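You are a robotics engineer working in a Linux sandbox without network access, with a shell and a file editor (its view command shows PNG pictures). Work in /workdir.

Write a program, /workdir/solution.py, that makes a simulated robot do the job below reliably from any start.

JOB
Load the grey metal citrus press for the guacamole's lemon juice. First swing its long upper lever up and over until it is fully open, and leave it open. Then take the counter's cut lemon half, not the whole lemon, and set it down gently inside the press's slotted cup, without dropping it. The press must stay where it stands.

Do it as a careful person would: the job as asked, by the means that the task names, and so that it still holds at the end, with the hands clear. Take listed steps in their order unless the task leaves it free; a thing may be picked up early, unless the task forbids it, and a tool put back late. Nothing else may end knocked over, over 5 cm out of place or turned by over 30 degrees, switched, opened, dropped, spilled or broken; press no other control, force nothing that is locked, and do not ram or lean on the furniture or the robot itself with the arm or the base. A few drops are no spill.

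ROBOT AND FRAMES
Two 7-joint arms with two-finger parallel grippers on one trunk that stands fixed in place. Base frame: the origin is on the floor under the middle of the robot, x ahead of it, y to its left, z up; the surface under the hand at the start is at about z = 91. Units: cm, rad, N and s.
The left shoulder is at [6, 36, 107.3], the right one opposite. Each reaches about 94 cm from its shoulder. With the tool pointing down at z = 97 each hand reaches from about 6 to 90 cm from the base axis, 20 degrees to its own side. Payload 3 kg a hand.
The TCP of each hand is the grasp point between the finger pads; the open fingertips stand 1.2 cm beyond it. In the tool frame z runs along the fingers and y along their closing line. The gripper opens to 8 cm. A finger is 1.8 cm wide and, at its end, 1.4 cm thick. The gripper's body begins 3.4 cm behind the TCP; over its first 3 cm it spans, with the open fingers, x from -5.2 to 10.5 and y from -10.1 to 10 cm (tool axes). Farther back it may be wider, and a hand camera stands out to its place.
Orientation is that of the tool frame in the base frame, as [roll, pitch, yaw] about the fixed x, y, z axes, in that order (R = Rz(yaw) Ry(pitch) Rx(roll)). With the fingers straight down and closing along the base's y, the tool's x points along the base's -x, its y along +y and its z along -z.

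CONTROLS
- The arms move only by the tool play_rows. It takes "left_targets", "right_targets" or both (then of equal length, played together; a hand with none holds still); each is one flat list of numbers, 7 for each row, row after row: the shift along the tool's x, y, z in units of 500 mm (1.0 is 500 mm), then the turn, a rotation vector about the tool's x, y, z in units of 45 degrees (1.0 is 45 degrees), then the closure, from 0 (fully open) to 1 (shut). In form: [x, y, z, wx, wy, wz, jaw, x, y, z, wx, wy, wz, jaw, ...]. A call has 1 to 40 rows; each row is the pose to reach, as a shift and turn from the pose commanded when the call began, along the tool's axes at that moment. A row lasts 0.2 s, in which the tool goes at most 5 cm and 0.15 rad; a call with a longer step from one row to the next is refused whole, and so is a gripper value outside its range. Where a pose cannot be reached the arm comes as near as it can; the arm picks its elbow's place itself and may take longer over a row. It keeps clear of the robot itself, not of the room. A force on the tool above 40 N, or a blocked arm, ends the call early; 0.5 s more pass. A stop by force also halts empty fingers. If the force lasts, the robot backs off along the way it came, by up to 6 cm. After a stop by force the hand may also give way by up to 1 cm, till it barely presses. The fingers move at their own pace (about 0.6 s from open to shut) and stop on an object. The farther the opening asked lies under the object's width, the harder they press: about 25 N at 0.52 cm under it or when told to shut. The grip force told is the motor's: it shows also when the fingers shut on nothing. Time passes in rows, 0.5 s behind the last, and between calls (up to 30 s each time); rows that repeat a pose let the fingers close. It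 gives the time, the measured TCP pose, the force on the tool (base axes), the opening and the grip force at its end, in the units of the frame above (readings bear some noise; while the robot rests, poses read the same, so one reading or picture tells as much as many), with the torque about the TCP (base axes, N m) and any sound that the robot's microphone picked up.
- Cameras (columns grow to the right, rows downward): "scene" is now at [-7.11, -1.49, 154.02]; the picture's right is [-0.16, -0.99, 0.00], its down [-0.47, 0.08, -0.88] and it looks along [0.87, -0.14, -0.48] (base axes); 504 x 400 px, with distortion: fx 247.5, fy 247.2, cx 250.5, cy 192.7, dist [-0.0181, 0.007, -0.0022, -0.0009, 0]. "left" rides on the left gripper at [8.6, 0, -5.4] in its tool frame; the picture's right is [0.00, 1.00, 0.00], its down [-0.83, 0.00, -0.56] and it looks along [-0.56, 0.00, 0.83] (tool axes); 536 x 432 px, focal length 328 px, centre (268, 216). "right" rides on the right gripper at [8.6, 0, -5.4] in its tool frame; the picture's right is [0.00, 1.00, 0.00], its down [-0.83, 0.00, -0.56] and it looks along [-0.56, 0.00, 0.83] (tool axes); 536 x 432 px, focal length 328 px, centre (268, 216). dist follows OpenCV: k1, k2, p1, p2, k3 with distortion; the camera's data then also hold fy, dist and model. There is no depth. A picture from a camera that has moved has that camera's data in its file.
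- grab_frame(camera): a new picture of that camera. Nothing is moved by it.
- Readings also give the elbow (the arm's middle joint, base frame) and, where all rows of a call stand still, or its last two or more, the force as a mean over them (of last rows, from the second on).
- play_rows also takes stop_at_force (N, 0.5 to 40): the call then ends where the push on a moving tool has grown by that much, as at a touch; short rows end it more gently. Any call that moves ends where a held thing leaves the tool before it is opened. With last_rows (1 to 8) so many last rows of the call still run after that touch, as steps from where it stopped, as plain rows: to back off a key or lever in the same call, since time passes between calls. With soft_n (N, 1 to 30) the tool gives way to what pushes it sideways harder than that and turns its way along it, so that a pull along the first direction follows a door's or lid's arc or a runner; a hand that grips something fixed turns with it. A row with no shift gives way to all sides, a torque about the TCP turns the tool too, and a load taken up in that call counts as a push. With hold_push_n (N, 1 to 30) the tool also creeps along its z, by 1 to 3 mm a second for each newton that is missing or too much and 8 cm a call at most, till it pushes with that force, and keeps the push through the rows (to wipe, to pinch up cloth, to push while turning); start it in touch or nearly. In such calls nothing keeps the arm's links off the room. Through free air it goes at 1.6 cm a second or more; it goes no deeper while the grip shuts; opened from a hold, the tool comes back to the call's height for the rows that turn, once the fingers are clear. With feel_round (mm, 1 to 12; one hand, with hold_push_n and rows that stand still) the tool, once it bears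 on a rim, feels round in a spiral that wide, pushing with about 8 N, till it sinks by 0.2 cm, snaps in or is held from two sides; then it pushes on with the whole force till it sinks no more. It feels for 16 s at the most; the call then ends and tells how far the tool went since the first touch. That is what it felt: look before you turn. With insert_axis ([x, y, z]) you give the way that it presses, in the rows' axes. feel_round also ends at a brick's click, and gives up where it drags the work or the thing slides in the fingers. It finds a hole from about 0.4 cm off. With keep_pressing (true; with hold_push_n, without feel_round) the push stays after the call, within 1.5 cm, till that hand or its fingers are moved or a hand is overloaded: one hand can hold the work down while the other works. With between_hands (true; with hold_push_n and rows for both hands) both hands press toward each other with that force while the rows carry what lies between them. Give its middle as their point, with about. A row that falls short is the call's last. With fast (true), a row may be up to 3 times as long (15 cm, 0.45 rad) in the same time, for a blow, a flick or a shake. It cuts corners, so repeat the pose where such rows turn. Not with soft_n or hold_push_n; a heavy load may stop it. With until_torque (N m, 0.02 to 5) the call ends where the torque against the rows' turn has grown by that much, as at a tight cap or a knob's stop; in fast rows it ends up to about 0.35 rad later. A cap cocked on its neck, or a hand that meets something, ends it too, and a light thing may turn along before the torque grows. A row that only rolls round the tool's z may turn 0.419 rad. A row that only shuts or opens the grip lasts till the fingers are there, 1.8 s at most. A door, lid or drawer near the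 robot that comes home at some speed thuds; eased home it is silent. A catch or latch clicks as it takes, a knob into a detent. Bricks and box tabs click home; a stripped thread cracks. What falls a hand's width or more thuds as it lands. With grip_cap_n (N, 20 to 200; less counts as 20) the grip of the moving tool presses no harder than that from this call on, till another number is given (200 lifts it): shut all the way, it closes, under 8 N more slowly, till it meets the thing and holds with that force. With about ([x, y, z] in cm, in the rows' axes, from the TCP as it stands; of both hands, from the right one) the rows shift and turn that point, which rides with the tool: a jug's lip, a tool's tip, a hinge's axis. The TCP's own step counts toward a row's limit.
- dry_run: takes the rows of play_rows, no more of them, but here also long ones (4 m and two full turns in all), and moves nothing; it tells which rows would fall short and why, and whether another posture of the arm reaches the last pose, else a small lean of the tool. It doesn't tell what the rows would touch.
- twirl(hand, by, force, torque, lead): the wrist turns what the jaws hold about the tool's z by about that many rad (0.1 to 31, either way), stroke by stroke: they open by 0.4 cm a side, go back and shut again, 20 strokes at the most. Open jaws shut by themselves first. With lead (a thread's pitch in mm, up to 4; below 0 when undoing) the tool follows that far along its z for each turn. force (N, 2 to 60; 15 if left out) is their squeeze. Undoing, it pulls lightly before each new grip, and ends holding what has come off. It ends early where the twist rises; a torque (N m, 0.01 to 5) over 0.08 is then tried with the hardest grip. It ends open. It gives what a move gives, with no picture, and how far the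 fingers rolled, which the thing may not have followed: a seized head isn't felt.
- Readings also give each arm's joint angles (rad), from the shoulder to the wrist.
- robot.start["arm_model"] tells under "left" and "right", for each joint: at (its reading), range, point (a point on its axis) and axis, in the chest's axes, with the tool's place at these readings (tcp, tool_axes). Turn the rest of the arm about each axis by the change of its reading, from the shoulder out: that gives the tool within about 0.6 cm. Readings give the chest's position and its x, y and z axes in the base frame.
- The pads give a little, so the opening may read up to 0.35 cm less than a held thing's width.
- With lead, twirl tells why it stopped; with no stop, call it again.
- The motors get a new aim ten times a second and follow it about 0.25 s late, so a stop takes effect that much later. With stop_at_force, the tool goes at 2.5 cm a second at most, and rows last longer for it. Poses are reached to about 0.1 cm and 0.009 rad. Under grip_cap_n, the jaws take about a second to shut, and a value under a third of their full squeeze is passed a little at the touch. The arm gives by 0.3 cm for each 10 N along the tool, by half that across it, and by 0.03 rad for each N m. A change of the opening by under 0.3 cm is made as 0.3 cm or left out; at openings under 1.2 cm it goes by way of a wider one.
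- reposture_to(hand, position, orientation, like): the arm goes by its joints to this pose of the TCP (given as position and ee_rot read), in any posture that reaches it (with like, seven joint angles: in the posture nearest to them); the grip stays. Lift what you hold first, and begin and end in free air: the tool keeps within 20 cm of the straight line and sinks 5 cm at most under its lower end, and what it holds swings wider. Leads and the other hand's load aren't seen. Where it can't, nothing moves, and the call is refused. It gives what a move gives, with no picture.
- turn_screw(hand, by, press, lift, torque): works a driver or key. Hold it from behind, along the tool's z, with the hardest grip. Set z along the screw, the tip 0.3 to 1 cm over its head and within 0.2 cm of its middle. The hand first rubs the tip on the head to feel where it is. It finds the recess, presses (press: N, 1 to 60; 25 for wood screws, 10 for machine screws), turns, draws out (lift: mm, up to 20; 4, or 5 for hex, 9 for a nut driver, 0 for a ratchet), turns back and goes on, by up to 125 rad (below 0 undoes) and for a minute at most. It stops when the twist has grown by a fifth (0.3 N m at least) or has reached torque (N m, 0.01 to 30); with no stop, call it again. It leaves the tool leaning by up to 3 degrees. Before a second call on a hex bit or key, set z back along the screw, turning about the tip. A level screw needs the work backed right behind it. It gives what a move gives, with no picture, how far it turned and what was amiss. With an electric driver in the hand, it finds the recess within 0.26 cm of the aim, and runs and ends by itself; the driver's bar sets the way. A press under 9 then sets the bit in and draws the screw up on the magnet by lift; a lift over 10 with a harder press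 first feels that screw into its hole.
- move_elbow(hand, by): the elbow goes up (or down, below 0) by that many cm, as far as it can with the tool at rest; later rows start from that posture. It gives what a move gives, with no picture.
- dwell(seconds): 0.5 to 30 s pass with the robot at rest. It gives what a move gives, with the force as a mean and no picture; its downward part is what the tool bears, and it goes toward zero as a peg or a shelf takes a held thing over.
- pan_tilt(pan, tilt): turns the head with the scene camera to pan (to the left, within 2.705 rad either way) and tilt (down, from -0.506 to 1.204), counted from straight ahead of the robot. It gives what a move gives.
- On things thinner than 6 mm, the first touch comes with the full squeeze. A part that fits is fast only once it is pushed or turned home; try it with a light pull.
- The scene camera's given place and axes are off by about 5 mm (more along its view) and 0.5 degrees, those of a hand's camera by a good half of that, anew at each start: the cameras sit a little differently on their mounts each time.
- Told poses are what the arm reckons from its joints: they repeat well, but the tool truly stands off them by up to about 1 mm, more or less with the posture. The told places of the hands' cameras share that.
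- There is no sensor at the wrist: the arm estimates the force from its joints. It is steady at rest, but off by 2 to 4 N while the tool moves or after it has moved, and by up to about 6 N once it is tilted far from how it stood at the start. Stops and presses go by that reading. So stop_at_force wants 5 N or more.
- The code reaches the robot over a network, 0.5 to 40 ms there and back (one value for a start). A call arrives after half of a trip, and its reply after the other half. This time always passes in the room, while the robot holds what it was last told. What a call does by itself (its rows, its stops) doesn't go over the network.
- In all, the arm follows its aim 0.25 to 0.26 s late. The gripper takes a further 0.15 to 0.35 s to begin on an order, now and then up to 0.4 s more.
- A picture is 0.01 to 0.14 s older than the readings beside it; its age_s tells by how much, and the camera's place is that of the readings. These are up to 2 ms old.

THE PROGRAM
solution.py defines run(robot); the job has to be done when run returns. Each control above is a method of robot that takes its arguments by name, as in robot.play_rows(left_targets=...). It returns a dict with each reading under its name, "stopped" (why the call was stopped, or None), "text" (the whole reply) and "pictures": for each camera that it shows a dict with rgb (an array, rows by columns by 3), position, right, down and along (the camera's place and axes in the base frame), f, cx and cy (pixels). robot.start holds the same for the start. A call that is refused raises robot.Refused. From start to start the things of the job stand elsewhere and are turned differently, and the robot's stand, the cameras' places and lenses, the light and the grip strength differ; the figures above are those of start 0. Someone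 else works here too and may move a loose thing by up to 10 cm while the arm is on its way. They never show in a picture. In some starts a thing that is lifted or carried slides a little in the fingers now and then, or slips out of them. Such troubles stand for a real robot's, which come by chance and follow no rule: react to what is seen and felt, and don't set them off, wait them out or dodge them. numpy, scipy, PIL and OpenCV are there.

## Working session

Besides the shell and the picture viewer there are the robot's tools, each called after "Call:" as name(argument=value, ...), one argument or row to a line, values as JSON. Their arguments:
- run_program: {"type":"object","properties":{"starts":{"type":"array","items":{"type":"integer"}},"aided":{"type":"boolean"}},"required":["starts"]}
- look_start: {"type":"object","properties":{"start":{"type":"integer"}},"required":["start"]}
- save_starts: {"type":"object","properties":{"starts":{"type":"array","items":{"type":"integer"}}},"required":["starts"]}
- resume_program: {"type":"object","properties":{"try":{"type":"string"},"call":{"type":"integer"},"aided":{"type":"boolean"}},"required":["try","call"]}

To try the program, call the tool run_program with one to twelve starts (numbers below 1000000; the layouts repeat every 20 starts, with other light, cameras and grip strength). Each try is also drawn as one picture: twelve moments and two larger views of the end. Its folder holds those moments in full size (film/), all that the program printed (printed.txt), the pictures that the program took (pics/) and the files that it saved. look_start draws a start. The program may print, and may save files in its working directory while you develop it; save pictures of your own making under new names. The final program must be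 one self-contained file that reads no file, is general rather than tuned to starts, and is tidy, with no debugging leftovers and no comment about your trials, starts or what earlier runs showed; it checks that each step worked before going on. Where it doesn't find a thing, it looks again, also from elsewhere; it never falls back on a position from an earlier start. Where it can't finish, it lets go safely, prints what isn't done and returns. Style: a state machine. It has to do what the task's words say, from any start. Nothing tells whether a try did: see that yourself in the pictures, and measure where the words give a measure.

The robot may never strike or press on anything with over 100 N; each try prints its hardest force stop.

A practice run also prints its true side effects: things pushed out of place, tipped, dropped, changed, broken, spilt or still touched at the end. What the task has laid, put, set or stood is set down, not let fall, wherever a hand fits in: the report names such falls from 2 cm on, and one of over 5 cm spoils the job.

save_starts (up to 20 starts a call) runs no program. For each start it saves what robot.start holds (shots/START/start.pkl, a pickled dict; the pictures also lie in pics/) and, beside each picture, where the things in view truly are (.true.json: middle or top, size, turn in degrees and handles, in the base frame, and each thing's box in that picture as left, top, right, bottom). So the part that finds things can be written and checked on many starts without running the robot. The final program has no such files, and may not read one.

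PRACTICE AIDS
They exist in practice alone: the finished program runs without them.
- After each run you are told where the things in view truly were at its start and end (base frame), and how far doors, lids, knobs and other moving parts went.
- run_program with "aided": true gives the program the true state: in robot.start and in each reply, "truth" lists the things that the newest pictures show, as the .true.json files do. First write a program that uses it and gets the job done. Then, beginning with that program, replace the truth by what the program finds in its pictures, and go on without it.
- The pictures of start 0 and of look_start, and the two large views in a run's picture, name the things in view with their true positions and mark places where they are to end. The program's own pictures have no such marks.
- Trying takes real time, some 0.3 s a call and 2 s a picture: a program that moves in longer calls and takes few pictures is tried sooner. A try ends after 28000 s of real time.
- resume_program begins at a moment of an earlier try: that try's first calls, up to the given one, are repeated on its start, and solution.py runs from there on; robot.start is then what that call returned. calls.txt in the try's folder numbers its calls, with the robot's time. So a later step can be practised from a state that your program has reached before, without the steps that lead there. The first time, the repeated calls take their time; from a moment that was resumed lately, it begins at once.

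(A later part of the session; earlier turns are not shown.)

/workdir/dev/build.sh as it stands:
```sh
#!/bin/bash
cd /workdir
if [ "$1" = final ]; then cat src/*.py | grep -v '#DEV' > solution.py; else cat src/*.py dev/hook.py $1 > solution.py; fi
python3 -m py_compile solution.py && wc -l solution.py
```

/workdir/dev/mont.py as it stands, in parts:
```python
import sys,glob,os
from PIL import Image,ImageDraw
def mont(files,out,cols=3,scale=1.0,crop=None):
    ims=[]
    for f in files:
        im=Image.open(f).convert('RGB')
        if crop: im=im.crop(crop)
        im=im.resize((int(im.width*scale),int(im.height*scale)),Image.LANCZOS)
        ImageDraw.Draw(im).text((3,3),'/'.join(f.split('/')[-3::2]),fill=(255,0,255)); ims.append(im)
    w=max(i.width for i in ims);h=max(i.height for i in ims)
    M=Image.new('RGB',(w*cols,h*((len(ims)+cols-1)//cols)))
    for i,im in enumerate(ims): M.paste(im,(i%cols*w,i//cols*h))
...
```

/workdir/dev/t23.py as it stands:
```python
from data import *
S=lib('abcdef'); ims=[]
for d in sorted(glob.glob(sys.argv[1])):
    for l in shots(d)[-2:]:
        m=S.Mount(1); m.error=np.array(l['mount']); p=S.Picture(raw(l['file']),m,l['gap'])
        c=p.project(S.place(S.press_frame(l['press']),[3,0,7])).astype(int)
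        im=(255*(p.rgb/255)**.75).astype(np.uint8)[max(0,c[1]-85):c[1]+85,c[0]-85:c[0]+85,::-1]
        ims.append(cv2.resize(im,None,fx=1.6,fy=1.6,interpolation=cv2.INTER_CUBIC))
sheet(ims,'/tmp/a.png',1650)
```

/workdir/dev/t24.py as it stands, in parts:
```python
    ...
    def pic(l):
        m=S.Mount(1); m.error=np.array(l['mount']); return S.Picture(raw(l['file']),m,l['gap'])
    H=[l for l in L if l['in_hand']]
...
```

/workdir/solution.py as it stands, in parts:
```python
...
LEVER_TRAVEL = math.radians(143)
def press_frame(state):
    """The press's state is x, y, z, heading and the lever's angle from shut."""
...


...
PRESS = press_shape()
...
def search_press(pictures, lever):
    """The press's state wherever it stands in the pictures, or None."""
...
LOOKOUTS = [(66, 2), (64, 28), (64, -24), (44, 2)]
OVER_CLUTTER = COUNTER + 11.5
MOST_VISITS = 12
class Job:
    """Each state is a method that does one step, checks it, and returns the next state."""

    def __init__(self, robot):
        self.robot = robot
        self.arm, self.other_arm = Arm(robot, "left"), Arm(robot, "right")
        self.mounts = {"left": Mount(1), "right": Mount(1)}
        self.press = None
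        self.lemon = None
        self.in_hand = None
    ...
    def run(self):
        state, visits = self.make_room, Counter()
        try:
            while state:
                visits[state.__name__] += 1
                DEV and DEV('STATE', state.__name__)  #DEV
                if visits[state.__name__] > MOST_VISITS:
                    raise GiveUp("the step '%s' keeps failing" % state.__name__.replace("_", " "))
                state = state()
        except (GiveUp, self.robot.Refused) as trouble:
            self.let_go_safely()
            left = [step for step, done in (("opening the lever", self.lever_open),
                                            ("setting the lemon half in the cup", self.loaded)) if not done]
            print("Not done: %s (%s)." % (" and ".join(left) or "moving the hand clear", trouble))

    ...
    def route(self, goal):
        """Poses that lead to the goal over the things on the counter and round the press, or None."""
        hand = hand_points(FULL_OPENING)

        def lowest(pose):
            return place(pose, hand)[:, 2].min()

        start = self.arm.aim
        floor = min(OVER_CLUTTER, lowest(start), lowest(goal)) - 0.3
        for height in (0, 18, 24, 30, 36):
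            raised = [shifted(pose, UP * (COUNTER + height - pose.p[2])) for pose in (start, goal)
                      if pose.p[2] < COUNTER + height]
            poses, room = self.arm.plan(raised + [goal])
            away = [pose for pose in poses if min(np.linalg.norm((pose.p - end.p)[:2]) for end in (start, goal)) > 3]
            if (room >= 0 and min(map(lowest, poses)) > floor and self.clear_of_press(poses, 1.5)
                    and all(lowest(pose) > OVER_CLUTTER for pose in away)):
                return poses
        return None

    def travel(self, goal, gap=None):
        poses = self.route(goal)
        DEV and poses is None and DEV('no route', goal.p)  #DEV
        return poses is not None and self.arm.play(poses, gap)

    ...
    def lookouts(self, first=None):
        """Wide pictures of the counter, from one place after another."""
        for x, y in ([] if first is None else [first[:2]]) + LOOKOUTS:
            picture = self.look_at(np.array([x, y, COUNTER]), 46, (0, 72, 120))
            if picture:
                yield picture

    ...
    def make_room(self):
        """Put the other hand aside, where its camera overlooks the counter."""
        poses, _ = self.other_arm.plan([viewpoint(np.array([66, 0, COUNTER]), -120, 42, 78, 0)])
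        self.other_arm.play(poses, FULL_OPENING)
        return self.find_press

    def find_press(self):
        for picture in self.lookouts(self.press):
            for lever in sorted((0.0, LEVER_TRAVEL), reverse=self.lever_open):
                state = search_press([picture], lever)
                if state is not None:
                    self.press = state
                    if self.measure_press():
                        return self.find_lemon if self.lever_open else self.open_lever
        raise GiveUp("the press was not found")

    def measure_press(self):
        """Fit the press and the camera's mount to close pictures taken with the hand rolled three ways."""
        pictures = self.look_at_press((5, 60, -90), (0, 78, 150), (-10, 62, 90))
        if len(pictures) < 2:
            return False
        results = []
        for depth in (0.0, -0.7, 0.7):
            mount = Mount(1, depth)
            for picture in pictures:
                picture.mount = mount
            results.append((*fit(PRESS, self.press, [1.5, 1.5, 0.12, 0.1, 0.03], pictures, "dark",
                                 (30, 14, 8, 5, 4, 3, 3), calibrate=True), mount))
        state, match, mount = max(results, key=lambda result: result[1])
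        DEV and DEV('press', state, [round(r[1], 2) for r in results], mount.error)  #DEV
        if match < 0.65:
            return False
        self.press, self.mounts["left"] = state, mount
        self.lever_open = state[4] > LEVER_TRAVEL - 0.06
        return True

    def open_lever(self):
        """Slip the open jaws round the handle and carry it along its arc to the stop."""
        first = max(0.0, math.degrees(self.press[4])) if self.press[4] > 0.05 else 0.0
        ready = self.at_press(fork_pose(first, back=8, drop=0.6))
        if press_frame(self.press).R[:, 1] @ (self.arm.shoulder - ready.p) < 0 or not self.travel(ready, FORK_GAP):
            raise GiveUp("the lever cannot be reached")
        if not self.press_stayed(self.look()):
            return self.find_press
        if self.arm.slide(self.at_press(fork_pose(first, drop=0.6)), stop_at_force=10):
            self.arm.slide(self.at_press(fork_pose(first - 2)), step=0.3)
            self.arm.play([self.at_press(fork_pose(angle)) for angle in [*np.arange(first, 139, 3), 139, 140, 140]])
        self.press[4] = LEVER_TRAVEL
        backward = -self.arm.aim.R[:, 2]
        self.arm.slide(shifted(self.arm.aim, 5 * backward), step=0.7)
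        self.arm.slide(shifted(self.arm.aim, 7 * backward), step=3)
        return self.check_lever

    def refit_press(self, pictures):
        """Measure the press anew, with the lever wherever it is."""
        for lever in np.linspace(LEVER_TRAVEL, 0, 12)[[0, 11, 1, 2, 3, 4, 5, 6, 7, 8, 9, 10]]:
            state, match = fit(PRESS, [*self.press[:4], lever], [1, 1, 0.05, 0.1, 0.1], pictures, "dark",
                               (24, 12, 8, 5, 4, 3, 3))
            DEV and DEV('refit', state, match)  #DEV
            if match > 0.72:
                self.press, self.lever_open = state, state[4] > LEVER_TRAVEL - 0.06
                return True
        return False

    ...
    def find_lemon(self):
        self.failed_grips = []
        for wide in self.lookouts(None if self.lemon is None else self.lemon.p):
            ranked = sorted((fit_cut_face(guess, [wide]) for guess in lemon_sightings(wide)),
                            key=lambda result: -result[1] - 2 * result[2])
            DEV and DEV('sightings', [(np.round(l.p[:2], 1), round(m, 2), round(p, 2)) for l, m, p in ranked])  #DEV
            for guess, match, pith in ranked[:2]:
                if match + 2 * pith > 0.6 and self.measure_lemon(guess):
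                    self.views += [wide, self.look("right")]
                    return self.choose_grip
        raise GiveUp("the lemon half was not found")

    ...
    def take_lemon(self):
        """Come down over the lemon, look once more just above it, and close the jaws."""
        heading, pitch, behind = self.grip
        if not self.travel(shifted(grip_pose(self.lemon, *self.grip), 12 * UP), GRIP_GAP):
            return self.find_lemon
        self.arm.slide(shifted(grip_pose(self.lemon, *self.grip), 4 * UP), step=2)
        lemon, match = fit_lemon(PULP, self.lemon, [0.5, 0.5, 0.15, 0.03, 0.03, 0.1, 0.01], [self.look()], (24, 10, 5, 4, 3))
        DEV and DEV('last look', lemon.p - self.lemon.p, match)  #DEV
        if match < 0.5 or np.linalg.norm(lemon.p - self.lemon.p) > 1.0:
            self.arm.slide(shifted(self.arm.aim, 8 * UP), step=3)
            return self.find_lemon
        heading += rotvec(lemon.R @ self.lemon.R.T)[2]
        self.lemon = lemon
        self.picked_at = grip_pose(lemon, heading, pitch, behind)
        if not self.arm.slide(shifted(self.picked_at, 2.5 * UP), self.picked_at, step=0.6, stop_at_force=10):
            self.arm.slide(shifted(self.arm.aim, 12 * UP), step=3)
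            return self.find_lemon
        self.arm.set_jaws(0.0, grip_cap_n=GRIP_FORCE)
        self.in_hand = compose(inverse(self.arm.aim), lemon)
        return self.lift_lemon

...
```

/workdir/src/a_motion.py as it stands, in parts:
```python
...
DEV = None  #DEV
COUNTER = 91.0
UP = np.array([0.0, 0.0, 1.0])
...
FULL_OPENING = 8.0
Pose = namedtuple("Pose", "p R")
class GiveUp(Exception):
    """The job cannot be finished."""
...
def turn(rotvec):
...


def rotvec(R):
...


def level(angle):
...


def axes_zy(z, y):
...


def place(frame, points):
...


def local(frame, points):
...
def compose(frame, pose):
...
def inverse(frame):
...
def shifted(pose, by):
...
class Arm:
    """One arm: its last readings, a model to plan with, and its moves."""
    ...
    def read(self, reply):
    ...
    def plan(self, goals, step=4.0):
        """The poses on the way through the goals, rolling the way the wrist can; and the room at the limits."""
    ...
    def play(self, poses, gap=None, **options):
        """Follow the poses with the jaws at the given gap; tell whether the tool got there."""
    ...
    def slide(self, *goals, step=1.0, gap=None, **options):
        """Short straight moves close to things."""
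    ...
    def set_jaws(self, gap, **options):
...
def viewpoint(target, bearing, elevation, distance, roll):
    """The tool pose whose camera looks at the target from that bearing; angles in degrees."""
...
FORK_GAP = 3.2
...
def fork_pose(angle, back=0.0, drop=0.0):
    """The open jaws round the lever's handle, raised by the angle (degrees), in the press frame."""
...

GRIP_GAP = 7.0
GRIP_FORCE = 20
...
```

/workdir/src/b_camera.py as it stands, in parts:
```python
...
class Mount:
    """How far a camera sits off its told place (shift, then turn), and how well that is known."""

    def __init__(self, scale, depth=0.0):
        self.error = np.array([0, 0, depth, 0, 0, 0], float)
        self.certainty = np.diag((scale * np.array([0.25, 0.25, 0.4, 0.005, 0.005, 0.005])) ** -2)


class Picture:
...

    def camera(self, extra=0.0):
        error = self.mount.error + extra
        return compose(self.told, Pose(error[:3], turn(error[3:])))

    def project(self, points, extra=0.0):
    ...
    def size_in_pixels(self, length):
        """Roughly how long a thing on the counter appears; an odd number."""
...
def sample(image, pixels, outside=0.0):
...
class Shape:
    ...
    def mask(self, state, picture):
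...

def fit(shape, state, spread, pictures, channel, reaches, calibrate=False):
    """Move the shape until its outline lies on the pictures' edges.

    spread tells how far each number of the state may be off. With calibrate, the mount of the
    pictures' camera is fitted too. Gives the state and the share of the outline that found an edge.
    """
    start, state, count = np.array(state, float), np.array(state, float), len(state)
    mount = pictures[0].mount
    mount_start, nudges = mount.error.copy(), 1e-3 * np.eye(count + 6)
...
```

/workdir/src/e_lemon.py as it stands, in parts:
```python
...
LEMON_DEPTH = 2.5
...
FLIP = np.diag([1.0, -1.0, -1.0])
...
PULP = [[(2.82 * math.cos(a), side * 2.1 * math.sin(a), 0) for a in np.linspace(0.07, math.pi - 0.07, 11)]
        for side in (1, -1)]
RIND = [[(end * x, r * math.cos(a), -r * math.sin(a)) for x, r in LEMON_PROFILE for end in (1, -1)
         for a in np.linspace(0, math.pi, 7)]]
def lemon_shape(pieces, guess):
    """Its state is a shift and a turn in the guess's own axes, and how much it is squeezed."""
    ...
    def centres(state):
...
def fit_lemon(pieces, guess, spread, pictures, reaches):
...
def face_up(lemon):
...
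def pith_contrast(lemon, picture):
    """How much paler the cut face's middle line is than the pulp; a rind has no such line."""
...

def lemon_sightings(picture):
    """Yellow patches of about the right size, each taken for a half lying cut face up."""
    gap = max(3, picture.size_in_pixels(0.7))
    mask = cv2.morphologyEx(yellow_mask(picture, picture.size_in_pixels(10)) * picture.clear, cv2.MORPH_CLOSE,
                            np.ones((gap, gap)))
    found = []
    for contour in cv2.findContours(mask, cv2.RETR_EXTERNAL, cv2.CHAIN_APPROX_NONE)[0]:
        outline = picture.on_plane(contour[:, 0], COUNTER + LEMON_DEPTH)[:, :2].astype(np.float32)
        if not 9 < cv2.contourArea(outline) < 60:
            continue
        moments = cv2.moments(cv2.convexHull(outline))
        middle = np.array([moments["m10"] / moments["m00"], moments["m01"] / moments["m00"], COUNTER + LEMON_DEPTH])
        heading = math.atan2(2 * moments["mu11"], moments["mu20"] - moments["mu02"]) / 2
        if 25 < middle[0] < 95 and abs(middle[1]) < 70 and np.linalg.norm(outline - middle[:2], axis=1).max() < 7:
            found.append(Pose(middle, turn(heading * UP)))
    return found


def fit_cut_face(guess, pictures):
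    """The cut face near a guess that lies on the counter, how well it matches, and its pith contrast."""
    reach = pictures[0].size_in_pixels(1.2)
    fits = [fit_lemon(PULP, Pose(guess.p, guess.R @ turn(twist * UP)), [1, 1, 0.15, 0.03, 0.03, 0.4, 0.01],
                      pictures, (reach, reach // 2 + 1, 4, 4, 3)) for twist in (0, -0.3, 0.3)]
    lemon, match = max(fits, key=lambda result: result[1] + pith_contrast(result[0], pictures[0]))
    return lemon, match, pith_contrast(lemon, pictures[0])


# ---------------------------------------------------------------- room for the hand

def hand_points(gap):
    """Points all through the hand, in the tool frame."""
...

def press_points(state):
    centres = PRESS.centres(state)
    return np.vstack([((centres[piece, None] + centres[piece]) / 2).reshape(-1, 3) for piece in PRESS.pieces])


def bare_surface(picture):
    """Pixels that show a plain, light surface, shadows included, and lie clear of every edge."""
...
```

View /tmp/a.png

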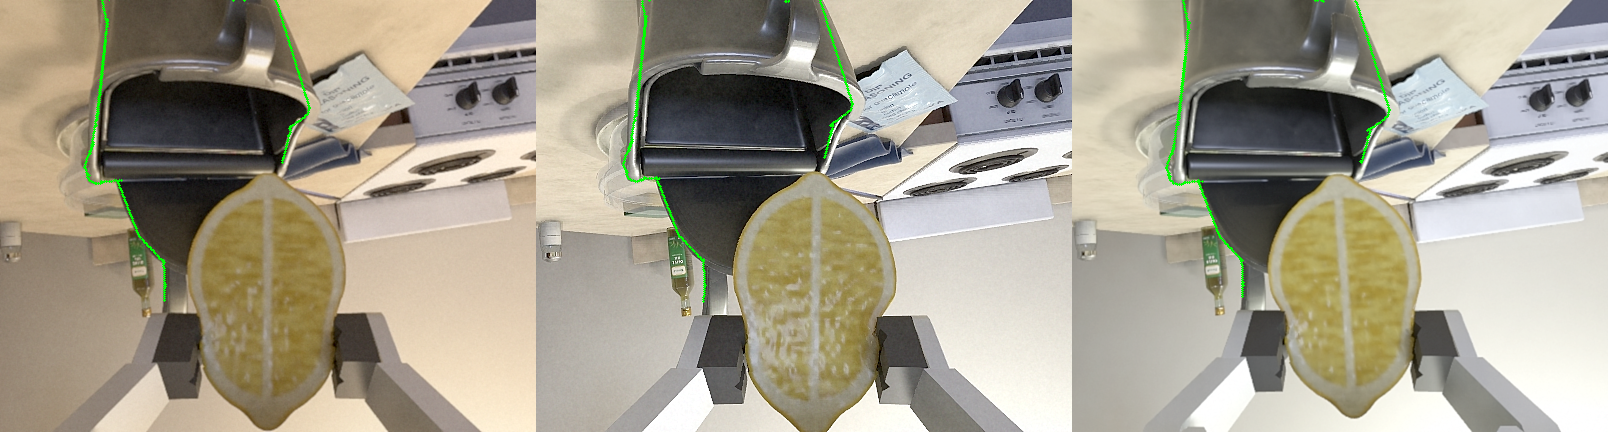

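```bash
cd /workdir && cp -r src dev/src_v1 && cp solution.py dev/solution_v1.py && python3 - <<'E'
a=open('src/a_motion.py').read()
i=a.index('GRIP_GAP = 7.0')
a=a[:i]+'''# A grip: the hand's heading from the lemon's long axis and its slant (degrees), how far behind the
# lemon's middle the pads sit, and the gap of the open jaws.
Grip = namedtuple("Grip", "heading pitch behind gap")
CUP_GRIPS = [Grip(end, 46, 1.7, 7.0) for end in (0, 180)]
MOVING_GRIPS = [Grip(end + askew, pitch, 0.0, FULL_OPENING)
                for end in (0, 180) for askew in (0, -20, 20, -40, 40, -60, 60) for pitch in (46, 68, 90)]
GRIP_FORCE = 20
RELEASE_GAP = 5.3


def grip_pose(lemon, grip):
    """The jaws on either side of the lemon, with the camera on top."""
    ahead = level(math.atan2(lemon.R[1, 0], lemon.R[0, 0]) + math.radians(grip.heading))
    sine, cosine = math.sin(math.radians(grip.pitch)), math.cos(math.radians(grip.pitch))
    R = axes_zy(ahead * cosine - UP * sine, np.cross(ahead, UP))
    over_cut_face = -0.25 if face_up(lemon) else 0.3 + 0.85 * sine + 0.9 * cosine
    return Pose(lemon.p - grip.behind * ahead + over_cut_face * UP - 0.35 * R[:, 2], R)


def cup_pose(offset=(0, 0, 0)):
    """The hand as deep in the cup as it fits, in the press frame.

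    Its camera is underneath, so that a lemon held in a cup grip hangs tip down into the cup.
    """
    pitch = math.radians(39.8)
    along = -level(math.radians(35.2)) * math.cos(pitch) - UP * math.sin(pitch)
    R = axes_zy(along, np.cross(UP, along)) @ turn(math.radians(10.55) * UP)
    return Pose(np.array([4.17, 0.15, 9.47]) + offset, R)


BEFORE_CUP = (11, 7, 10)
CUP_WAY = [(3, 1, 7.5), (1, 0, 6), (0.8, 0, 4.5), (0.3, 0, 2), (0, 0, 0)]


'''
open('src/a_motion.py','w').write(a)

b=open('src/b_camera.py').read()
b=b.replace('''    def camera(self, extra=0.0):''','''    def ignore(self, mask):
        self.clear[cv2.dilate(mask, np.ones((31, 31), np.uint8)) > 0] = 0

    def camera(self, extra=0.0):''')
open('src/b_camera.py','w').write(b)

e=open('src/e_lemon.py').read()
i=e.index('def fit_cut_face'); j=e.index('# ---------------------------------------------------------------- room for the hand')
e=e[:i]+'''def fit_lying(pieces, guess, pictures):
    """The lemon near a guess; its height and tilt are only fitted where there are several views."""
    reach = pictures[0].size_in_pixels(1.2 if len(pictures) == 1 else 1.8)
    spread = [1, 1, 0.15, 0.03, 0.03, 0.4, 0.01] if len(pictures) == 1 else [1, 1, 1, 0.1, 0.1, 0.4, 0.01]
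    return [fit_lemon(pieces, Pose(guess.p, guess.R @ turn(twist * UP)), spread, pictures,
                      (reach, reach // 2 + 1, 5, 4, 4, 3)) for twist in (0, -0.3, 0.3)]


def fit_cut_face(guess, pictures):
    """The cut face near a sighting, how well it matches, and its pith contrast."""
    fits = [(*result, pith_contrast(result[0], pictures[0])) for result in fit_lying(PULP, guess, pictures)]
    return max(fits, key=lambda result: result[1] + result[2])


def identify_half(sighting, pictures):
    """The half that the pictures show at a sighting, either way up, or None.

    Face up, it shows its pith. Face down, it is only half as high as a whole lemon.
    """
    lemon, match, pith = fit_cut_face(sighting, pictures)
    DEV and DEV('lemon', lemon.p, math.degrees(math.atan2(lemon.R[1, 0], lemon.R[0, 0])), lemon.R[:, 2], match, pith)  #DEV
    if match > 0.6 and pith > 0.15:
        return lemon
    face_down = Pose(sighting.p - LEMON_DEPTH * UP, sighting.R @ FLIP)
    lemon, match = max(fit_lying(RIND, sighting, pictures) + fit_lying(RIND, face_down, pictures),
                       key=lambda result: result[1])
    rests_on = lemon.p[2] - LEMON_DEPTH * face_up(lemon) - COUNTER
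    DEV and DEV('rind', lemon.p, math.degrees(math.atan2(lemon.R[1, 0], lemon.R[0, 0])), lemon.R[:, 2], match, rests_on)  #DEV
    return lemon if len(pictures) > 1 and match > 0.7 and -0.6 < rests_on < 1.5 else None


# ---------------------------------------------------------------- the lemon and the cup

RIM_HEIGHT = 8.1
CUP_MOUTH = np.array([(0.45, 4), (4, 3.9), (5.3, 2.4), (5.8, 0), (5.3, -2.4), (4, -3.9), (0.45, -4)], np.float32)
TIP_HEIGHT = 4.0


def within_mouth(points):
    """How far inside the cup's mouth each point of the press frame lies, seen from above."""
    return np.array([cv2.pointPolygonTest(CUP_MOUTH, (float(u), float(v)), True) for u, v, _ in points])


def hanging_points(in_hand):
    """The held lemon's outside with the hand at its deepest in the cup, in the press frame."""
    return place(compose(cup_pose(), in_hand), RIND[0])


def will_fit_cup(in_hand):
    """Whether the lemon, held like this, passes the rim and reaches down to near the cup's floor."""
    points = hanging_points(in_hand)
    inside = points[points[:, 2] < RIM_HEIGHT]
    DEV and len(inside) and DEV('fit cup', points[:, 2].min(), within_mouth(inside).min())  #DEV
    return points[:, 2].min() < TIP_HEIGHT + 0.8 and within_mouth(inside).min() > -0.9


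def yellow_at_cup(press, picture):
    """How many square cm of lemon show within the cup's mouth, and how many round it."""
    grid = np.stack(np.meshgrid(np.arange(-3, 9, 0.25), np.arange(-7, 7, 0.25), [RIM_HEIGHT]), -1).reshape(-1, 3)
    yellow = sample(picture.yellow, picture.project(place(press_frame(press), grid)))
    depth = within_mouth(grid[yellow > np.median(picture.yellow[picture.clear > 0]) + 0.35])
    return np.sum(depth > 0) / 16, np.sum((depth < -0.3) & (depth > -3)) / 16


'''+e[j:]
open('src/e_lemon.py','w').write(e)
E
cat > src/f_job.py <<'E'
# ---------------------------------------------------------------- the job

LOOKOUTS = [(66, 2), (64, 28), (64, -24), (44, 2)]
OVER_CLUTTER = COUNTER + 11.5
PRESS_MARGIN = 1.3
LEVER_OPEN = LEVER_TRAVEL - 0.06
GOOD_HEADING = math.radians(20)
MOST_VISITS = 10
MOST_REGRIPS = 3


class Job:
    """Each state is a method that does one step, checks it, and returns the next state."""

    def __init__(self, robot):
        self.robot = robot
        self.arm, self.other_arm = Arm(robot, "left"), Arm(robot, "right")
        self.mounts = {"left": Mount(), "right": Mount()}
        self.press = None
        self.lemon = None
        self.views = []
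        self.grip = None
        self.failed_grips = []
        self.in_hand = None
        self.visits = Counter()
        self.lever_open = self.loaded = False

    def run(self):
        state = self.make_room
        try:
            while state:
                DEV and DEV('STATE', state.__name__)  #DEV
                self.visits[state.__name__] += 1
                if self.visits[state.__name__] > MOST_VISITS:
                    raise GiveUp("the step '%s' keeps failing" % state.__name__.replace("_", " "))
                state = state()
        except (GiveUp, self.robot.Refused) as trouble:
            steps = (("opening the lever", self.lever_open), ("setting the lemon half in the cup", self.loaded))
            undone = " and ".join(step for step, done in steps if not done) or "moving the hand clear"
            print("Not done: %s (%s)." % (undone, trouble))
            self.let_go_safely()

    def let_go_safely(self):
        """Lay down what is held, where there is room or else right below, and raise the hand."""
        try:
            if self.in_hand is not None and self.holding() and not self.lay_on_counter():
                self.touch_down(self.on_counter(self.arm.aim))
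            self.rise()
        except self.robot.Refused as refusal:
            print("The hand could not be moved clear (%s)." % refusal)

    # ---- moving

    def body(self):
        """Points through the hand and what it holds, in the tool frame."""
        return HAND if self.in_hand is None else np.vstack([HAND, place(self.in_hand, RIND[0])])

    def lowest(self, pose):
        return place(pose, self.body())[:, 2].min()

    def room_to_press(self, poses, enough=2.5):
        if self.press is None:
            return enough
        points = np.vstack([place(pose, self.body()) for pose in poses])
        return min(enough, cKDTree(press_points(self.press)).query(points, distance_upper_bound=enough)[0].min())

    def route(self, goal):
        """Poses that lead to the goal over the things on the counter and round the press, or None."""
        ends = (self.arm.aim, goal)
        if self.room_to_press([goal]) < PRESS_MARGIN:
            return None
        floor, margin = min(OVER_CLUTTER, *map(self.lowest, ends)) - 0.3, self.room_to_press(ends) - 0.3
        for height in COUNTER + np.array([0, 18, 24, 30, 36]):
            raised = [shifted(end, UP * (height - end.p[2])) for end in ends if end.p[2] < height]
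            poses, room = self.arm.plan(raised + [goal])
            away = [pose for pose in poses if min(np.linalg.norm((pose.p - end.p)[:2]) for end in ends) > 3]
            if (room >= 0 and min(map(self.lowest, poses)) > floor and self.room_to_press(poses) > margin
                    and all(self.lowest(pose) > OVER_CLUTTER for pose in away)):
                return poses
        return None

    def travel(self, goal, gap=None):
        poses = self.route(goal)
        DEV and poses is None and DEV('no route', goal.p)  #DEV
        return poses is not None and self.arm.play(poses, gap)

    def rise(self):
        if self.arm.aim.p[2] < COUNTER + 16:
            self.arm.slide(shifted(self.arm.aim, UP * (COUNTER + 16.1 - self.arm.aim.p[2])), step=2)

    def at_press(self, pose):
        return compose(press_frame(self.press), pose)

    # ---- looking

    def look(self, camera="left"):
        reply = self.robot.grab_frame(camera=camera)
        DEV and DEV('PIC', camera, reply, self)  #DEV
        arm = self.arm if camera == "left" else self.other_arm
        return Picture(reply["pictures"][camera], self.mounts[camera], arm.opening)

    def look_at(self, target, distance, view, spare_views=SPARE_VIEWS):
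        """A picture from the view (bearing from the shoulder's side, elevation, roll) or from a spare one."""
        toward = self.arm.shoulder - target
        bearing = math.degrees(math.atan2(toward[1], toward[0]))
        for aside, elevation, roll in [view, *spare_views]:
            if self.travel(viewpoint(target, bearing + aside, elevation, distance, roll), FULL_OPENING):
                return self.look()
        return None

    def look_at_press(self, *views):
        pictures = [self.look_at(place(press_frame(self.press), [6.5, 0, 6]), 27.5, view) for view in views]
        return [picture for picture in pictures if picture]

    def lookouts(self, last_seen):
        """Wide pictures of the counter, from one place after another."""
        for x, y in ([] if last_seen is None else [last_seen[:2]]) + LOOKOUTS:
            picture = self.look_at(np.array([x, y, COUNTER]), 46, (0, 72, 120))
            if picture:
                yield picture

    def press_stayed(self, picture):
        """Whether a picture from close by shows the press where it was measured."""
        state, match = fit(PRESS, self.press, [0.4, 0.4, 0.01, 0.02, 0.005], [picture], "dark", (14, 6, 4, 3))
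        moved = np.linalg.norm(PRESS.centres(state) - PRESS.centres(self.press), axis=1).max()
        DEV and DEV('stayed', state - self.press, match, moved)  #DEV
        return match > 0.45 and moved < 0.8

    # ---- states: the press

    def make_room(self):
        """Put the other hand aside, where its camera overlooks the counter."""
        poses, _ = self.other_arm.plan([viewpoint(np.array([66, 0, COUNTER]), -120, 42, 78, 0)])
        self.other_arm.play(poses, FULL_OPENING)
        return self.find_press

    def find_press(self):
        for picture in self.lookouts(self.press):
            for lever in sorted((0.0, LEVER_TRAVEL), reverse=self.lever_open):
                state = search_press([picture], lever)
                if state is not None:
                    self.press = state
                    if self.measure_press():
                        return self.inspect_press if self.lever_open else self.open_lever
        raise GiveUp("the press was not found")

    def measure_press(self):
        """Fit the press and the camera's mount to close pictures taken with the hand rolled three ways."""
        pictures = self.look_at_press((5, 60, -90), (0, 78, 150), (-10, 62, 90))
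        if len(pictures) < 2:
            return False
        results = []
        for depth in (0.0, -0.7, 0.7):
            mount = Mount(depth)
            for picture in pictures:
                picture.mount = mount
            results.append((*fit(PRESS, self.press, [1.5, 1.5, 0.12, 0.1, 0.03], pictures, "dark",
                                 (30, 14, 8, 5, 4, 3, 3), calibrate=True), mount))
        state, match, mount = max(results, key=lambda result: result[1])
        DEV and DEV('press', state, [round(r[1], 2) for r in results], mount.error)  #DEV
        if match < 0.65:
            return False
        self.press, self.mounts["left"], self.lever_open = state, mount, bool(state[4] > LEVER_OPEN)
        return True

    def open_lever(self):
        """Slip the open jaws round the handle and carry it along its arc to the stop."""
        first = min(math.degrees(self.press[4]), 135.0) if self.press[4] > 0.05 else 0.0
        if not self.travel(self.at_press(fork_pose(first, back=8, drop=0.6)), FORK_GAP):
            return self.find_press
        if not self.press_stayed(self.look()):
            return self.find_press
        if self.arm.slide(self.at_press(fork_pose(first, drop=0.6)), stop_at_force=10):
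            self.arm.slide(self.at_press(fork_pose(first - 2)), step=0.3)
            self.arm.play([self.at_press(fork_pose(angle)) for angle in [*np.arange(first, 139, 3), 139, 140, 140]])
            self.press[4] = LEVER_TRAVEL
        backward = -self.arm.aim.R[:, 2]
        self.arm.slide(shifted(self.arm.aim, 5 * backward), step=0.7)
        self.arm.slide(shifted(self.arm.aim, 7 * backward), step=3)
        return self.inspect_press

    def refit_press(self, pictures):
        """Measure the press anew, with the lever wherever it is."""
        for lever in [self.press[4], *np.linspace(0, LEVER_TRAVEL, 12)]:
            state, match = fit(PRESS, [*self.press[:4], lever], [1, 1, 0.05, 0.1, 0.1], pictures, "dark",
                               (24, 12, 8, 5, 4, 3, 3))
            DEV and DEV('refit', state, match)  #DEV
            if match > 0.72:
                self.press, self.lever_open = state, bool(state[4] > LEVER_OPEN)
                return True
        return False

    def inspect_press(self):
        """See from above whether the lever is fully open and the lemon lies in the cup."""
        pictures = self.look_at_press((0, 76, 150), (-10, 62, 90))
        if not pictures or not self.refit_press(pictures):
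            return self.find_press
        if not self.lever_open:
            return self.open_lever
        within, around = np.min([yellow_at_cup(self.press, picture) for picture in pictures], axis=0)
        DEV and DEV('cup', within, around)  #DEV
        if self.grip is None or within < 5:
            return self.find_lemon
        if around > 4:
            raise GiveUp("the lemon half lies on the cup's rim")
        self.loaded = True
        return self.withdraw

    # ---- states: taking the lemon half

    def find_lemon(self):
        for wide in self.lookouts(None if self.lemon is None else self.lemon.p):
            rated = [(fit_cut_face(sighting, [wide]), sighting) for sighting in lemon_sightings(wide)]
            DEV and DEV('sightings', [(np.round(l.p[:2], 1), round(m, 2), round(p, 2)) for (l, m, p), _ in rated])  #DEV
            for _, sighting in sorted(rated, key=lambda entry: -entry[0][1] - 2 * entry[0][2])[:3]:
                if np.linalg.norm((sighting.p - self.arm.shoulder)[:2]) < 88 and self.measure_lemon(sighting, wide):
                    return self.choose_grip
        raise GiveUp("the lemon half was not found")

    def measure_lemon(self, sighting, wide):
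        """Look at a sighting from above and from the side; keep it if it is the half."""
        above = self.look_at(sighting.p, 28, (0, 78, 130))
        near = [seen for seen in lemon_sightings(above) if np.linalg.norm(seen.p - sighting.p) < 13] if above else []
        if not near:
            return False
        sighting = min(near, key=lambda seen: np.linalg.norm(seen.p - sighting.p))
        side = self.look_at(sighting.p, 28, (0, 50, 110), [(-30, 50, 110), (30, 50, 140), (0, 58, 60)])
        pictures = [above, side] if side else [above]
        lemon = identify_half(sighting, pictures)
        if lemon is not None:
            self.lemon = lemon
            self.views = [(picture, bare_surface(picture)) for picture in (*pictures, wide, self.look("right"))]
        return lemon is not None

    def clutter(self, points):
        """How many of the low points are not seen against a bare surface in any picture."""
        points = points[(points[:, 2] < OVER_CLUTTER - 1) & (np.linalg.norm(points - self.lemon.p, axis=1) > 4.2)]
        if not len(points):
            return 0
        return int(np.sum(sum(sample(bare, picture.project(points)) for picture, bare in self.views) == 0))

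    def grip_risk(self, grip):
        """How much speaks against a grip: things in the hand's way, the arm's limits, earlier failures."""
        pose = grip_pose(self.lemon, grip)
        way_down = [shifted(pose, height * UP) for height in (12, 6, 0)]
        to_press = self.room_to_press(way_down)
        to_limits = self.arm.plan(way_down)[1] if to_press > PRESS_MARGIN else -1
        if to_limits < 0:
            return math.inf
        failures = sum(np.linalg.norm(pose.p - failed.p) < 2 and np.linalg.norm(rotvec(pose.R.T @ failed.R)) < 0.3
                       for failed in self.failed_grips)
        DEV and DEV('grip', tuple(grip[:2]), np.degrees(math.atan2(-pose.R[0, 1], pose.R[1, 1]) + math.pi), to_limits, to_press, self.clutter(place(pose, HAND)), failures)  #DEV
        return self.clutter(place(pose, HAND)) + 8 * (2.5 - to_press) + 10 * max(0, 0.4 - to_limits) + 25 * failures

    def choose_grip(self):
        """Take a grip that serves for the cup or, where the lemon is hemmed in, one to move it out first."""
        risks = {grip: self.grip_risk(grip) for grip in CUP_GRIPS}
        if min(risks.values()) > 15:
            risks.update({grip: self.grip_risk(grip) + 12 + 4 * abs(math.sin(math.radians(grip.heading)))
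                          for grip in MOVING_GRIPS})
        self.grip = min(risks, key=risks.get)
        DEV and DEV('chosen', tuple(self.grip), risks[self.grip])  #DEV
        return self.take_lemon if risks[self.grip] < 60 else self.find_lemon

    def take_lemon(self):
        """Come down over the lemon, look once more just above it, and close the jaws."""
        pose = grip_pose(self.lemon, self.grip)
        if (self.travel(shifted(pose, 12 * UP), self.grip.gap)
                and self.arm.slide(shifted(pose, 4 * UP), step=2, stop_at_force=10)):
            lemon, match = fit_lemon(PULP if face_up(self.lemon) else RIND, self.lemon,
                                     [0.5, 0.5, 0.15, 0.03, 0.03, 0.1, 0.01], [self.look()], (24, 10, 5, 4, 3))
            DEV and DEV('last look', lemon.p - self.lemon.p, match)  #DEV
            if match < 0.45 or np.linalg.norm(lemon.p - self.lemon.p) > 1.0:
                self.rise()
                return self.find_lemon
            pose = grip_pose(lemon, self.grip)
            if self.arm.slide(shifted(pose, 2.5 * UP), pose, step=0.6, stop_at_force=10):
                self.arm.set_jaws(0.0, grip_cap_n=GRIP_FORCE)
                self.in_hand = compose(inverse(pose), lemon)
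                return self.lift_lemon
        self.failed_grips.append(pose)
        self.rise()
        return self.find_lemon

    def holding(self):
        return 0.8 < self.arm.opening < 7.6

    def held_for_cup(self, picture):
        """Measure how the lemon sits in the jaws, and tell whether it may go into the cup like that."""
        expected = compose(self.arm.pose, self.in_hand)
        shows_face = expected.R[:, 2] @ (picture.told.p - expected.p) > 0
        lemon, match = fit_lemon(RIND + PULP if shows_face else RIND, expected, [0.6, 0.2, 0.3, 0.1, 0.15, 0.15, 0.05],
                                 [picture], (36, 24, 16, 10, 6, 5, 4))
        DEV and DEV('in hand', local(expected, lemon.p), np.degrees(rotvec(expected.R.T @ lemon.R)), match, self.arm.opening)  #DEV
        if match > 0.3:
            self.in_hand = compose(inverse(self.arm.pose), lemon)
        picture.ignore(lemon_shape(RIND, lemon).mask(np.zeros(7), picture))
        return (match > 0.3 and will_fit_cup(self.in_hand)) or self.visits["set_aside"] >= MOST_REGRIPS

    def lift_lemon(self):
        if not (self.holding() and self.arm.slide(shifted(self.arm.aim, 3 * UP), step=0.8) and self.holding()):
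            return self.regain_control
        return self.carry_lemon if self.grip in CUP_GRIPS and self.held_for_cup(self.look()) else self.set_aside

    def regain_control(self):
        """After a move with the lemon went wrong: feel whether it is still there, and start over."""
        self.arm.set_jaws(0.0, grip_cap_n=GRIP_FORCE)
        if self.holding():
            self.rise()
            return self.set_aside
        self.in_hand = None
        self.rise()
        return self.inspect_press

    def on_counter(self, pose):
        return shifted(pose, UP * (COUNTER + 0.1 - self.lowest(pose)))

    def touch_down(self, pose):
        """Lower the hand to the pose or until it bears, and open it."""
        if self.arm.slide(shifted(pose, 1.5 * UP), stop_at_force=8):
            self.arm.slide(pose, step=0.3, stop_at_force=8)
        self.arm.set_jaws(FULL_OPENING)
        self.in_hand = None

    def lay_on_counter(self):
        """Lay the lemon on a bare spot, turned so that a cup grip is easy there."""
        disc = np.array([radius * level(angle) + UP for radius in range(2, 14, 2) for angle in np.arange(0, 6.2, 0.4)])
        spots = [np.array([x, y, COUNTER]) for x in range(44, 68, 4) for y in range(-12, 25, 4)]
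        spots.sort(key=lambda spot: self.clutter(spot + disc) + 0.2 * np.linalg.norm(spot - self.lemon.p))
        for spot in spots[:6]:
            for heading in (GOOD_HEADING, GOOD_HEADING + math.pi):
                pose = self.on_counter(grip_pose(Pose(spot, turn(heading * UP)), self.grip))
                poses = self.route(shifted(pose, 5 * UP))
                DEV and DEV('spot', spot, self.clutter(spot + disc), heading, poses is not None)  #DEV
                if poses and self.arm.plan([shifted(pose, 12 * UP), pose])[1] > 0.1:
                    if not self.arm.play(poses) or not self.holding():
                        return False
                    self.touch_down(pose)
                    self.lemon = Pose(spot, self.lemon.R)
                    return True
        return False

    def set_aside(self):
        if not self.lay_on_counter():
            return self.regain_control
        self.rise()
        return self.inspect_press

    # ---- states: loading the cup

    def carry_lemon(self):
        if not self.travel(self.at_press(cup_pose(BEFORE_CUP))) or not self.holding():
            return self.regain_control
        picture = self.look()
        return self.lower_lemon if self.held_for_cup(picture) and self.press_stayed(picture) else self.set_aside

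    def lower_lemon(self):
        """Bring the lemon over the mouth, look at it once more, and lower it until the hand can go no deeper."""
        way = [self.at_press(cup_pose(offset)) for offset in CUP_WAY]
        if not (self.arm.slide(way[0], step=2) and self.arm.slide(*way[1:3], step=0.8) and self.holding()):
            return self.regain_control
        if self.held_for_cup(self.look()):
            hangs_low = max(0.0, TIP_HEIGHT - 0.8 - hanging_points(self.in_hand)[:, 2].min())
            self.arm.slide(*[shifted(pose, hangs_low * UP) for pose in way[3:]], step=0.4, stop_at_force=8)
            if self.arm.pose.p[2] < way[-1].p[2] + hangs_low + 1.2:
                return self.release_lemon
        self.leave_cup()
        return self.regain_control

    def leave_cup(self):
        way = [self.at_press(cup_pose(offset)) for offset in CUP_WAY[::-1]]
        self.arm.slide(*[pose for pose in way[:-1] if pose.p[2] > self.arm.aim.p[2] + 0.5], way[-1], step=0.8)

    def release_lemon(self):
        self.arm.set_jaws(RELEASE_GAP)
        self.in_hand = None
        self.leave_cup()
        return self.inspect_press

    def withdraw(self):
        self.travel(viewpoint(np.array([*LOOKOUTS[0], COUNTER]), 150, 72, 46, 120))
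        return None


def run(robot):
    Job(robot).run()
E
python3 - <<'E'
f=open('/workdir/src/f_job.py').read()
f=f.replace('''OVER_CLUTTER = COUNTER''','''SPARE_VIEWS = [(0, 65, 120), (30, 55, 150), (0, 45, 90), (30, 45, -90)]
OVER_CLUTTER = COUNTER''',1)
open('/workdir/src/f_job.py','w').write(f)
b=open('/workdir/src/b_camera.py').read()
b=b.replace('def __init__(self, scale, depth=0.0):','def __init__(self, depth=0.0):').replace("np.diag((scale * np.array([0.25, 0.25, 0.4, 0.005, 0.005, 0.005])) ** -2)","np.diag(np.array([0.25, 0.25, 0.4, 0.005, 0.005, 0.005]) ** -2)")
open('/workdir/src/b_camera.py','w').write(b)
e=open('/workdir/src/e_lemon.py').read()
e=e.replace('''def press_points(state):''','''HAND = hand_points(FULL_OPENING)


def press_points(state):''')
open('/workdir/src/e_lemon.py','w').write(e)
E
sed -i 's/S.Mount(1)/S.Mount()/g' dev/t2*.py; dev/build.sh
```

```text
1138 solution.py
```

Call:
run_program(
  starts=[138,3],
  aided=true,
)

```text
start 138: the program ran to its end; ended at 180 s after 87 calls; force stops 0; side effects: none; picture: runs/015_start138/film.png
truly, at the start (base frame, cm): citrus press lever middle [82.4, -1.6, 99.4], turned to 143.0 degrees (shut 143.0, open 0.0); lemon half middle [67.2, -5.3, 92.6]; potato masher middle [58.0, 32.0, 94.0], turned 95.0 degrees; peeled avocado half middle [71.9, -23.5, 95.0]; tomato piece middle [74.0, -29.0, 96.0]; peeled avocado half middle [67.4, -26.4, 92.9]; tomato piece middle [74.5, -26.2, 95.5]; green chilli piece middle [73.3, -28.6, 95.4]; tomato piece middle [73.7, -27.6, 95.4]; peeled avocado half middle [70.8, -19.7, 92.9]; tomato piece middle [73.3, -30.1, 95.4]; tomato piece middle [75.4, -27.7, 95.8]; tomato piece middle [75.6, -29.8, 96.3]; green chilli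 piece middle [74.6, -30.7, 96.0]; fork middle [66.5, 31.0, 92.1], turned 88.0 degrees; tomato piece middle [76.6, -28.4, 96.2]
truly, at the end (base frame, cm): citrus press lever middle [78.3, -9.5, 104.0], turned to -0.0 degrees (shut 143.0, open 0.0); lemon half middle [59.9, -0.1, 92.6]; citrus press cup top [81.3, -3.7, 93.6], turned -118.0 degrees; potato masher middle [58.0, 32.0, 94.0], turned 95.0 degrees; slotted strainer middle [82.3, -2.3, 96.2], turned -118.0 degrees; citrus press middle [84.2, 1.8, 96.0], turned -118.0 degrees; peeled avocado half middle [70.8, -19.7, 92.9]
truly, parts that move: citrus press lever turns from 143 (shut) to 0 (open) degrees: 143 at the start, -0 to 143 on the way, -0 at the end; pepper mill head turns from 0 (shut) to 360 (open) degrees: 0 at the start, 0 to 0 on the way, 0 at the end

start 3: the program ran to its end; ended at 109 s after 53 calls; force stops 0; side effects: none; picture: runs/015_start3/film.png
truly, at the start (base frame, cm): citrus press lever middle [82.4, 3.4, 99.4], turned to 143.0 degrees (shut 143.0, open 0.0); lemon half middle [46.8, 25.6, 92.6]
truly, at the end (base frame, cm): citrus press lever middle [78.3, -4.6, 104.0], turned to -0.0 degrees (shut 143.0, open 0.0); lemon half middle [81.1, 0.2, 96.7]; citrus press cup top [81.3, 1.3, 93.6], turned -117.0 degrees; pepper mill head middle [30.0, -45.0, 105.3], turned to 0.0 degrees (shut 0.0, open 360.0); slotted strainer middle [82.2, 2.7, 96.2], turned -117.0 degrees; peeled avocado half middle [70.8, -14.7, 92.9]; potato masher middle [58.0, 37.0, 94.0], turned 95.0 degrees; citrus press middle [84.1, 6.9, 96.0], turned -117.0 degrees; peeled avocado half middle [71.9, -18.5, 95.0]; peeled avocado half middle [67.4, -21.4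, 92.9]
truly, parts that move: citrus press lever turns from 143 (shut) to 0 (open) degrees: 143 at the start, -0 to 143 on the way, -0 at the end; pepper mill head turns from 0 (shut) to 360 (open) degrees: 0 at the start, 0 to 0 on the way, 0 at the end
```

```bash
cd /workdir && sed -n '14,200p' runs/015_start138/dev.txt | sed -E 's/ F \[[^]]*\] T \([^)]*\)//' | cut -c1-170; echo; sed -n '14,200p' runs/015_start3/dev.txt | grep -v PIC | cut -c1-150; python3 dev/t23.py runs/015_start138;  python3 dev/mont.py /tmp/b.png 4 0.7 $(ls runs/015_start138/pics/*.png | tail -8)
```

```text
  3.3 PIC 7 left [73.62 1.24 113.12] 1.08 -0.00 L [67.20 -5.30 92.60]
  3.4 refit [79.98 -6.25 91.05 1.08 2.49] 0.82
  3.4 cup 0.00 0.00
  3.4 STATE find_lemon
  3.4 PIC 8 left [52.65 5.58 125.28] 1.08 -0.00 L [67.20 -5.30 92.60]
  3.8 sightings (([69.20 -43.30] 0.00 -0.00) ([66.90 -5.00] 0.57 -0.02) ([90.90 -36.50] 0.47 0.01) ([84.80 -23.20] 0.23 -0.00) ([85.50 -12.40] 0.10 -0.02) ([95.20 -14.90]
  3.8 PIC 9 left [59.55 -3.98 111.30] 1.08 -0.00 L [67.20 -5.30 92.60]
  3.8 PIC 10 left [53.76 -0.82 106.94] 1.08 -0.00 L [67.20 -5.30 92.60]
  3.9 lemon [67.15 -5.32 93.52] 75.16 [0.00 -0.03 1.00] 0.80 0.28
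  4.0 PIC 11 right [53.76 -0.82 106.94] 1.08 -0.00 L [67.20 -5.30 92.60]
  4.0 STATE choose_grip
  4.0 grip (-20 46) 55.16 0.89 1.49 23 0
  4.0 grip (-40 46) 35.16 1.00 2.50 19 0
  4.1 grip (-40 68) 35.16 0.98 2.04 12 0
  4.1 grip (-60 46) 15.16 0.95 2.50 11 0
  4.1 grip (-60 68) 15.16 0.92 1.73 5 0
  4.1 grip (60 90) 135.16 0.87 2.50 7 0
  4.2 grip (220 46) 295.16 0.16 2.50 3 0
  4.3 grip (120 90) 195.16 0.85 2.50 8 0
  4.3 grip (240 46) 315.16 0.46 2.50 2 0
  4.3 grip (240 68) 315.16 0.35 2.50 1 0
  4.3 chosen (240 68 0.00 8.00) 16.98
  4.3 STATE take_lemon
  4.4 PIC 12 left [67.02 -5.15 97.53] 1.08 -0.00 L [67.20 -5.30 92.60]
  4.4 last look [0.03 -0.00 -0.06] 0.98
  4.4 STATE lift_lemon
  4.4 STATE set_aside
  4.6 spot [60.00 0.00 91.00] 0 0.35 True
  4.6 STATE inspect_press
  4.7 PIC 13 left [75.08 1.13 113.82] 1.08 -0.00 L [60.00 0.10 92.60]
  4.8 PIC 14 left [73.69 1.20 112.99] 1.08 -0.00 L [60.00 0.10 92.60]
  4.9 refit [80.01 -6.22 91.05 1.08 2.50] 0.82
  4.9 cup 0.00 0.00
  4.9 STATE find_lemon
  4.9 PIC 15 left [46.94 4.46 125.26] 1.08 -0.00 L [60.00 0.10 92.60]
  5.1 sightings (([59.90 0.10] 0.74 0.21) ([86.90 -9.70] 0.10 -0.03) ([94.40 -14.90] 0.31 0.00))
  5.1 PIC 16 left [52.41 1.33 111.20] 1.08 -0.00 L [60.00 0.10 92.60]
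  5.1 PIC 17 left [46.59 4.40 106.94] 1.08 -0.00 L [60.00 0.10 92.60]
  5.2 lemon [60.16 0.04 92.44] 18.96 [-0.09 0.06 0.99] 0.65 0.31
  5.3 PIC 18 right [46.59 4.40 106.94] 1.08 -0.00 L [60.00 0.10 92.60]
  5.3 STATE choose_grip
  5.3 grip (0 46) 18.96 0.66 2.50 4 0
  5.4 grip (180 46) 198.96 0.56 2.50 1 0
  5.4 chosen (180 46 1.70 7.00) 1.00
  5.4 STATE take_lemon
  5.5 PIC 19 left [61.94 0.78 96.42] 1.08 -0.00 L [60.00 0.10 92.60]
  5.5 last look [-0.11 0.02 0.41] 0.67
  5.5 STATE lift_lemon
  5.5 PIC 20 left [61.83 0.75 95.83] 1.08 -0.00 L [60.00 0.10 95.60] true-in-hand [-0.01 0.01 0.67]
  5.6 in hand [-0.21 -0.07 0.08] [4.14 9.88 0.48] 0.69 3.78
  5.6 fit cup 3.75 -0.13
  5.6 STATE carry_lemon
  5.7 PIC 21 left [80.78 10.66 110.54] 1.08 -0.00 L [81.10 10.30 108.50] true-in-hand [0.11 0.09 0.60]
  5.8 in hand [-0.02 -0.01 0.21] [1.38 6.53 0.89] 0.68 3.78
  5.8 fit cup 3.76 -0.42
  5.8 stayed [0.01 0.22 -0.00 0.01 0.00] 0.66 0.30
  5.8 STATE lower_lemon
  5.8 PIC 22 left [82.17 -1.74 105.03] 1.08 -0.00 L [82.50 -2.00 103.00] true-in-hand [0.19 0.10 0.51] in press [4.89 -0.21 11.95]
  5.9 in hand [0.02 0.02 0.21] [-1.82 3.58 -0.09] 0.65 3.78
  5.9 fit cup 3.85 -0.57
  5.9 SHORT 2.72 0.01 stopped in row 9 (left hand): the force on the tool changed by as much as was asked; the commanded pose now lies on the row's line, as far along as 
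  5.9 STATE regain_control
  5.9 STATE set_aside
  6.0 spot [60.00 0.00 91.00] 0 0.35 True
  6.0 STATE inspect_press
  6.1 PIC 23 left [75.29 1.08 113.67] 1.08 -0.00 L [59.90 -0.10 92.60]
  6.1 PIC 24 left [73.87 1.22 112.94] 1.08 -0.00 L [59.90 -0.10 92.60]
  6.3 refit [80.01 -6.18 91.05 1.08 2.49] 0.81
  6.3 cup 21.56 0.44
  6.3 STATE withdraw

  2.8 refit [80.04 -1.31 91.06 1.09 2.49] 0.84
  2.8 cup 0.00 0.00
  2.8 STATE find_lemon
  3.0 sightings (([47.70 25.10] 0.76 -0.26) ([92.10 -30.60] 0.52 -0.00) ([94.90 -10.10] 0.29 -0.00))
  3.3 no route [33.11 25.14 106.93]
  3.6 no route [34.71 32.01 106.93]
  3.7 lemon [46.92 25.52 93.43] 16.33 [0.04 0.01 1.00] 0.99 0.40
  3.8 STATE choose_grip
  3.8 grip (0 46) 16.33 0.14 2.50 2 0
  3.8 grip (180 46) 196.33 0.21 2.50 18 0
  3.8 chosen (0 46 1.70 7.00) 4.56
  3.8 STATE take_lemon
  3.9 last look [-0.00 0.03 -0.04] 0.98
  3.9 STATE lift_lemon
  4.0 in hand [0.08 -0.04 0.04] [2.32 2.29 0.15] 0.60 3.78
  4.0 fit cup 3.93 -0.07
  4.0 STATE carry_lemon
  4.2 in hand [-0.13 -0.01 -0.19] [3.55 -2.30 -1.02] 0.58 3.71
  4.2 fit cup 4.07 0.08
  4.2 stayed [-0.04 0.11 0.00 0.00 0.00] 0.66 0.16
  4.2 STATE lower_lemon
  4.3 in hand [-0.02 -0.03 0.07] [2.14 -1.34 0.34] 0.58 3.71
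  4.3 fit cup 4.08 0.06
  4.3 STATE release_lemon
  4.3 STATE inspect_press
  4.6 refit [80.00 -1.27 91.03 1.09 2.49] 0.85
  4.6 cup 15.06 0.00
  4.6 STATE withdraw
```

View /tmp/b.png

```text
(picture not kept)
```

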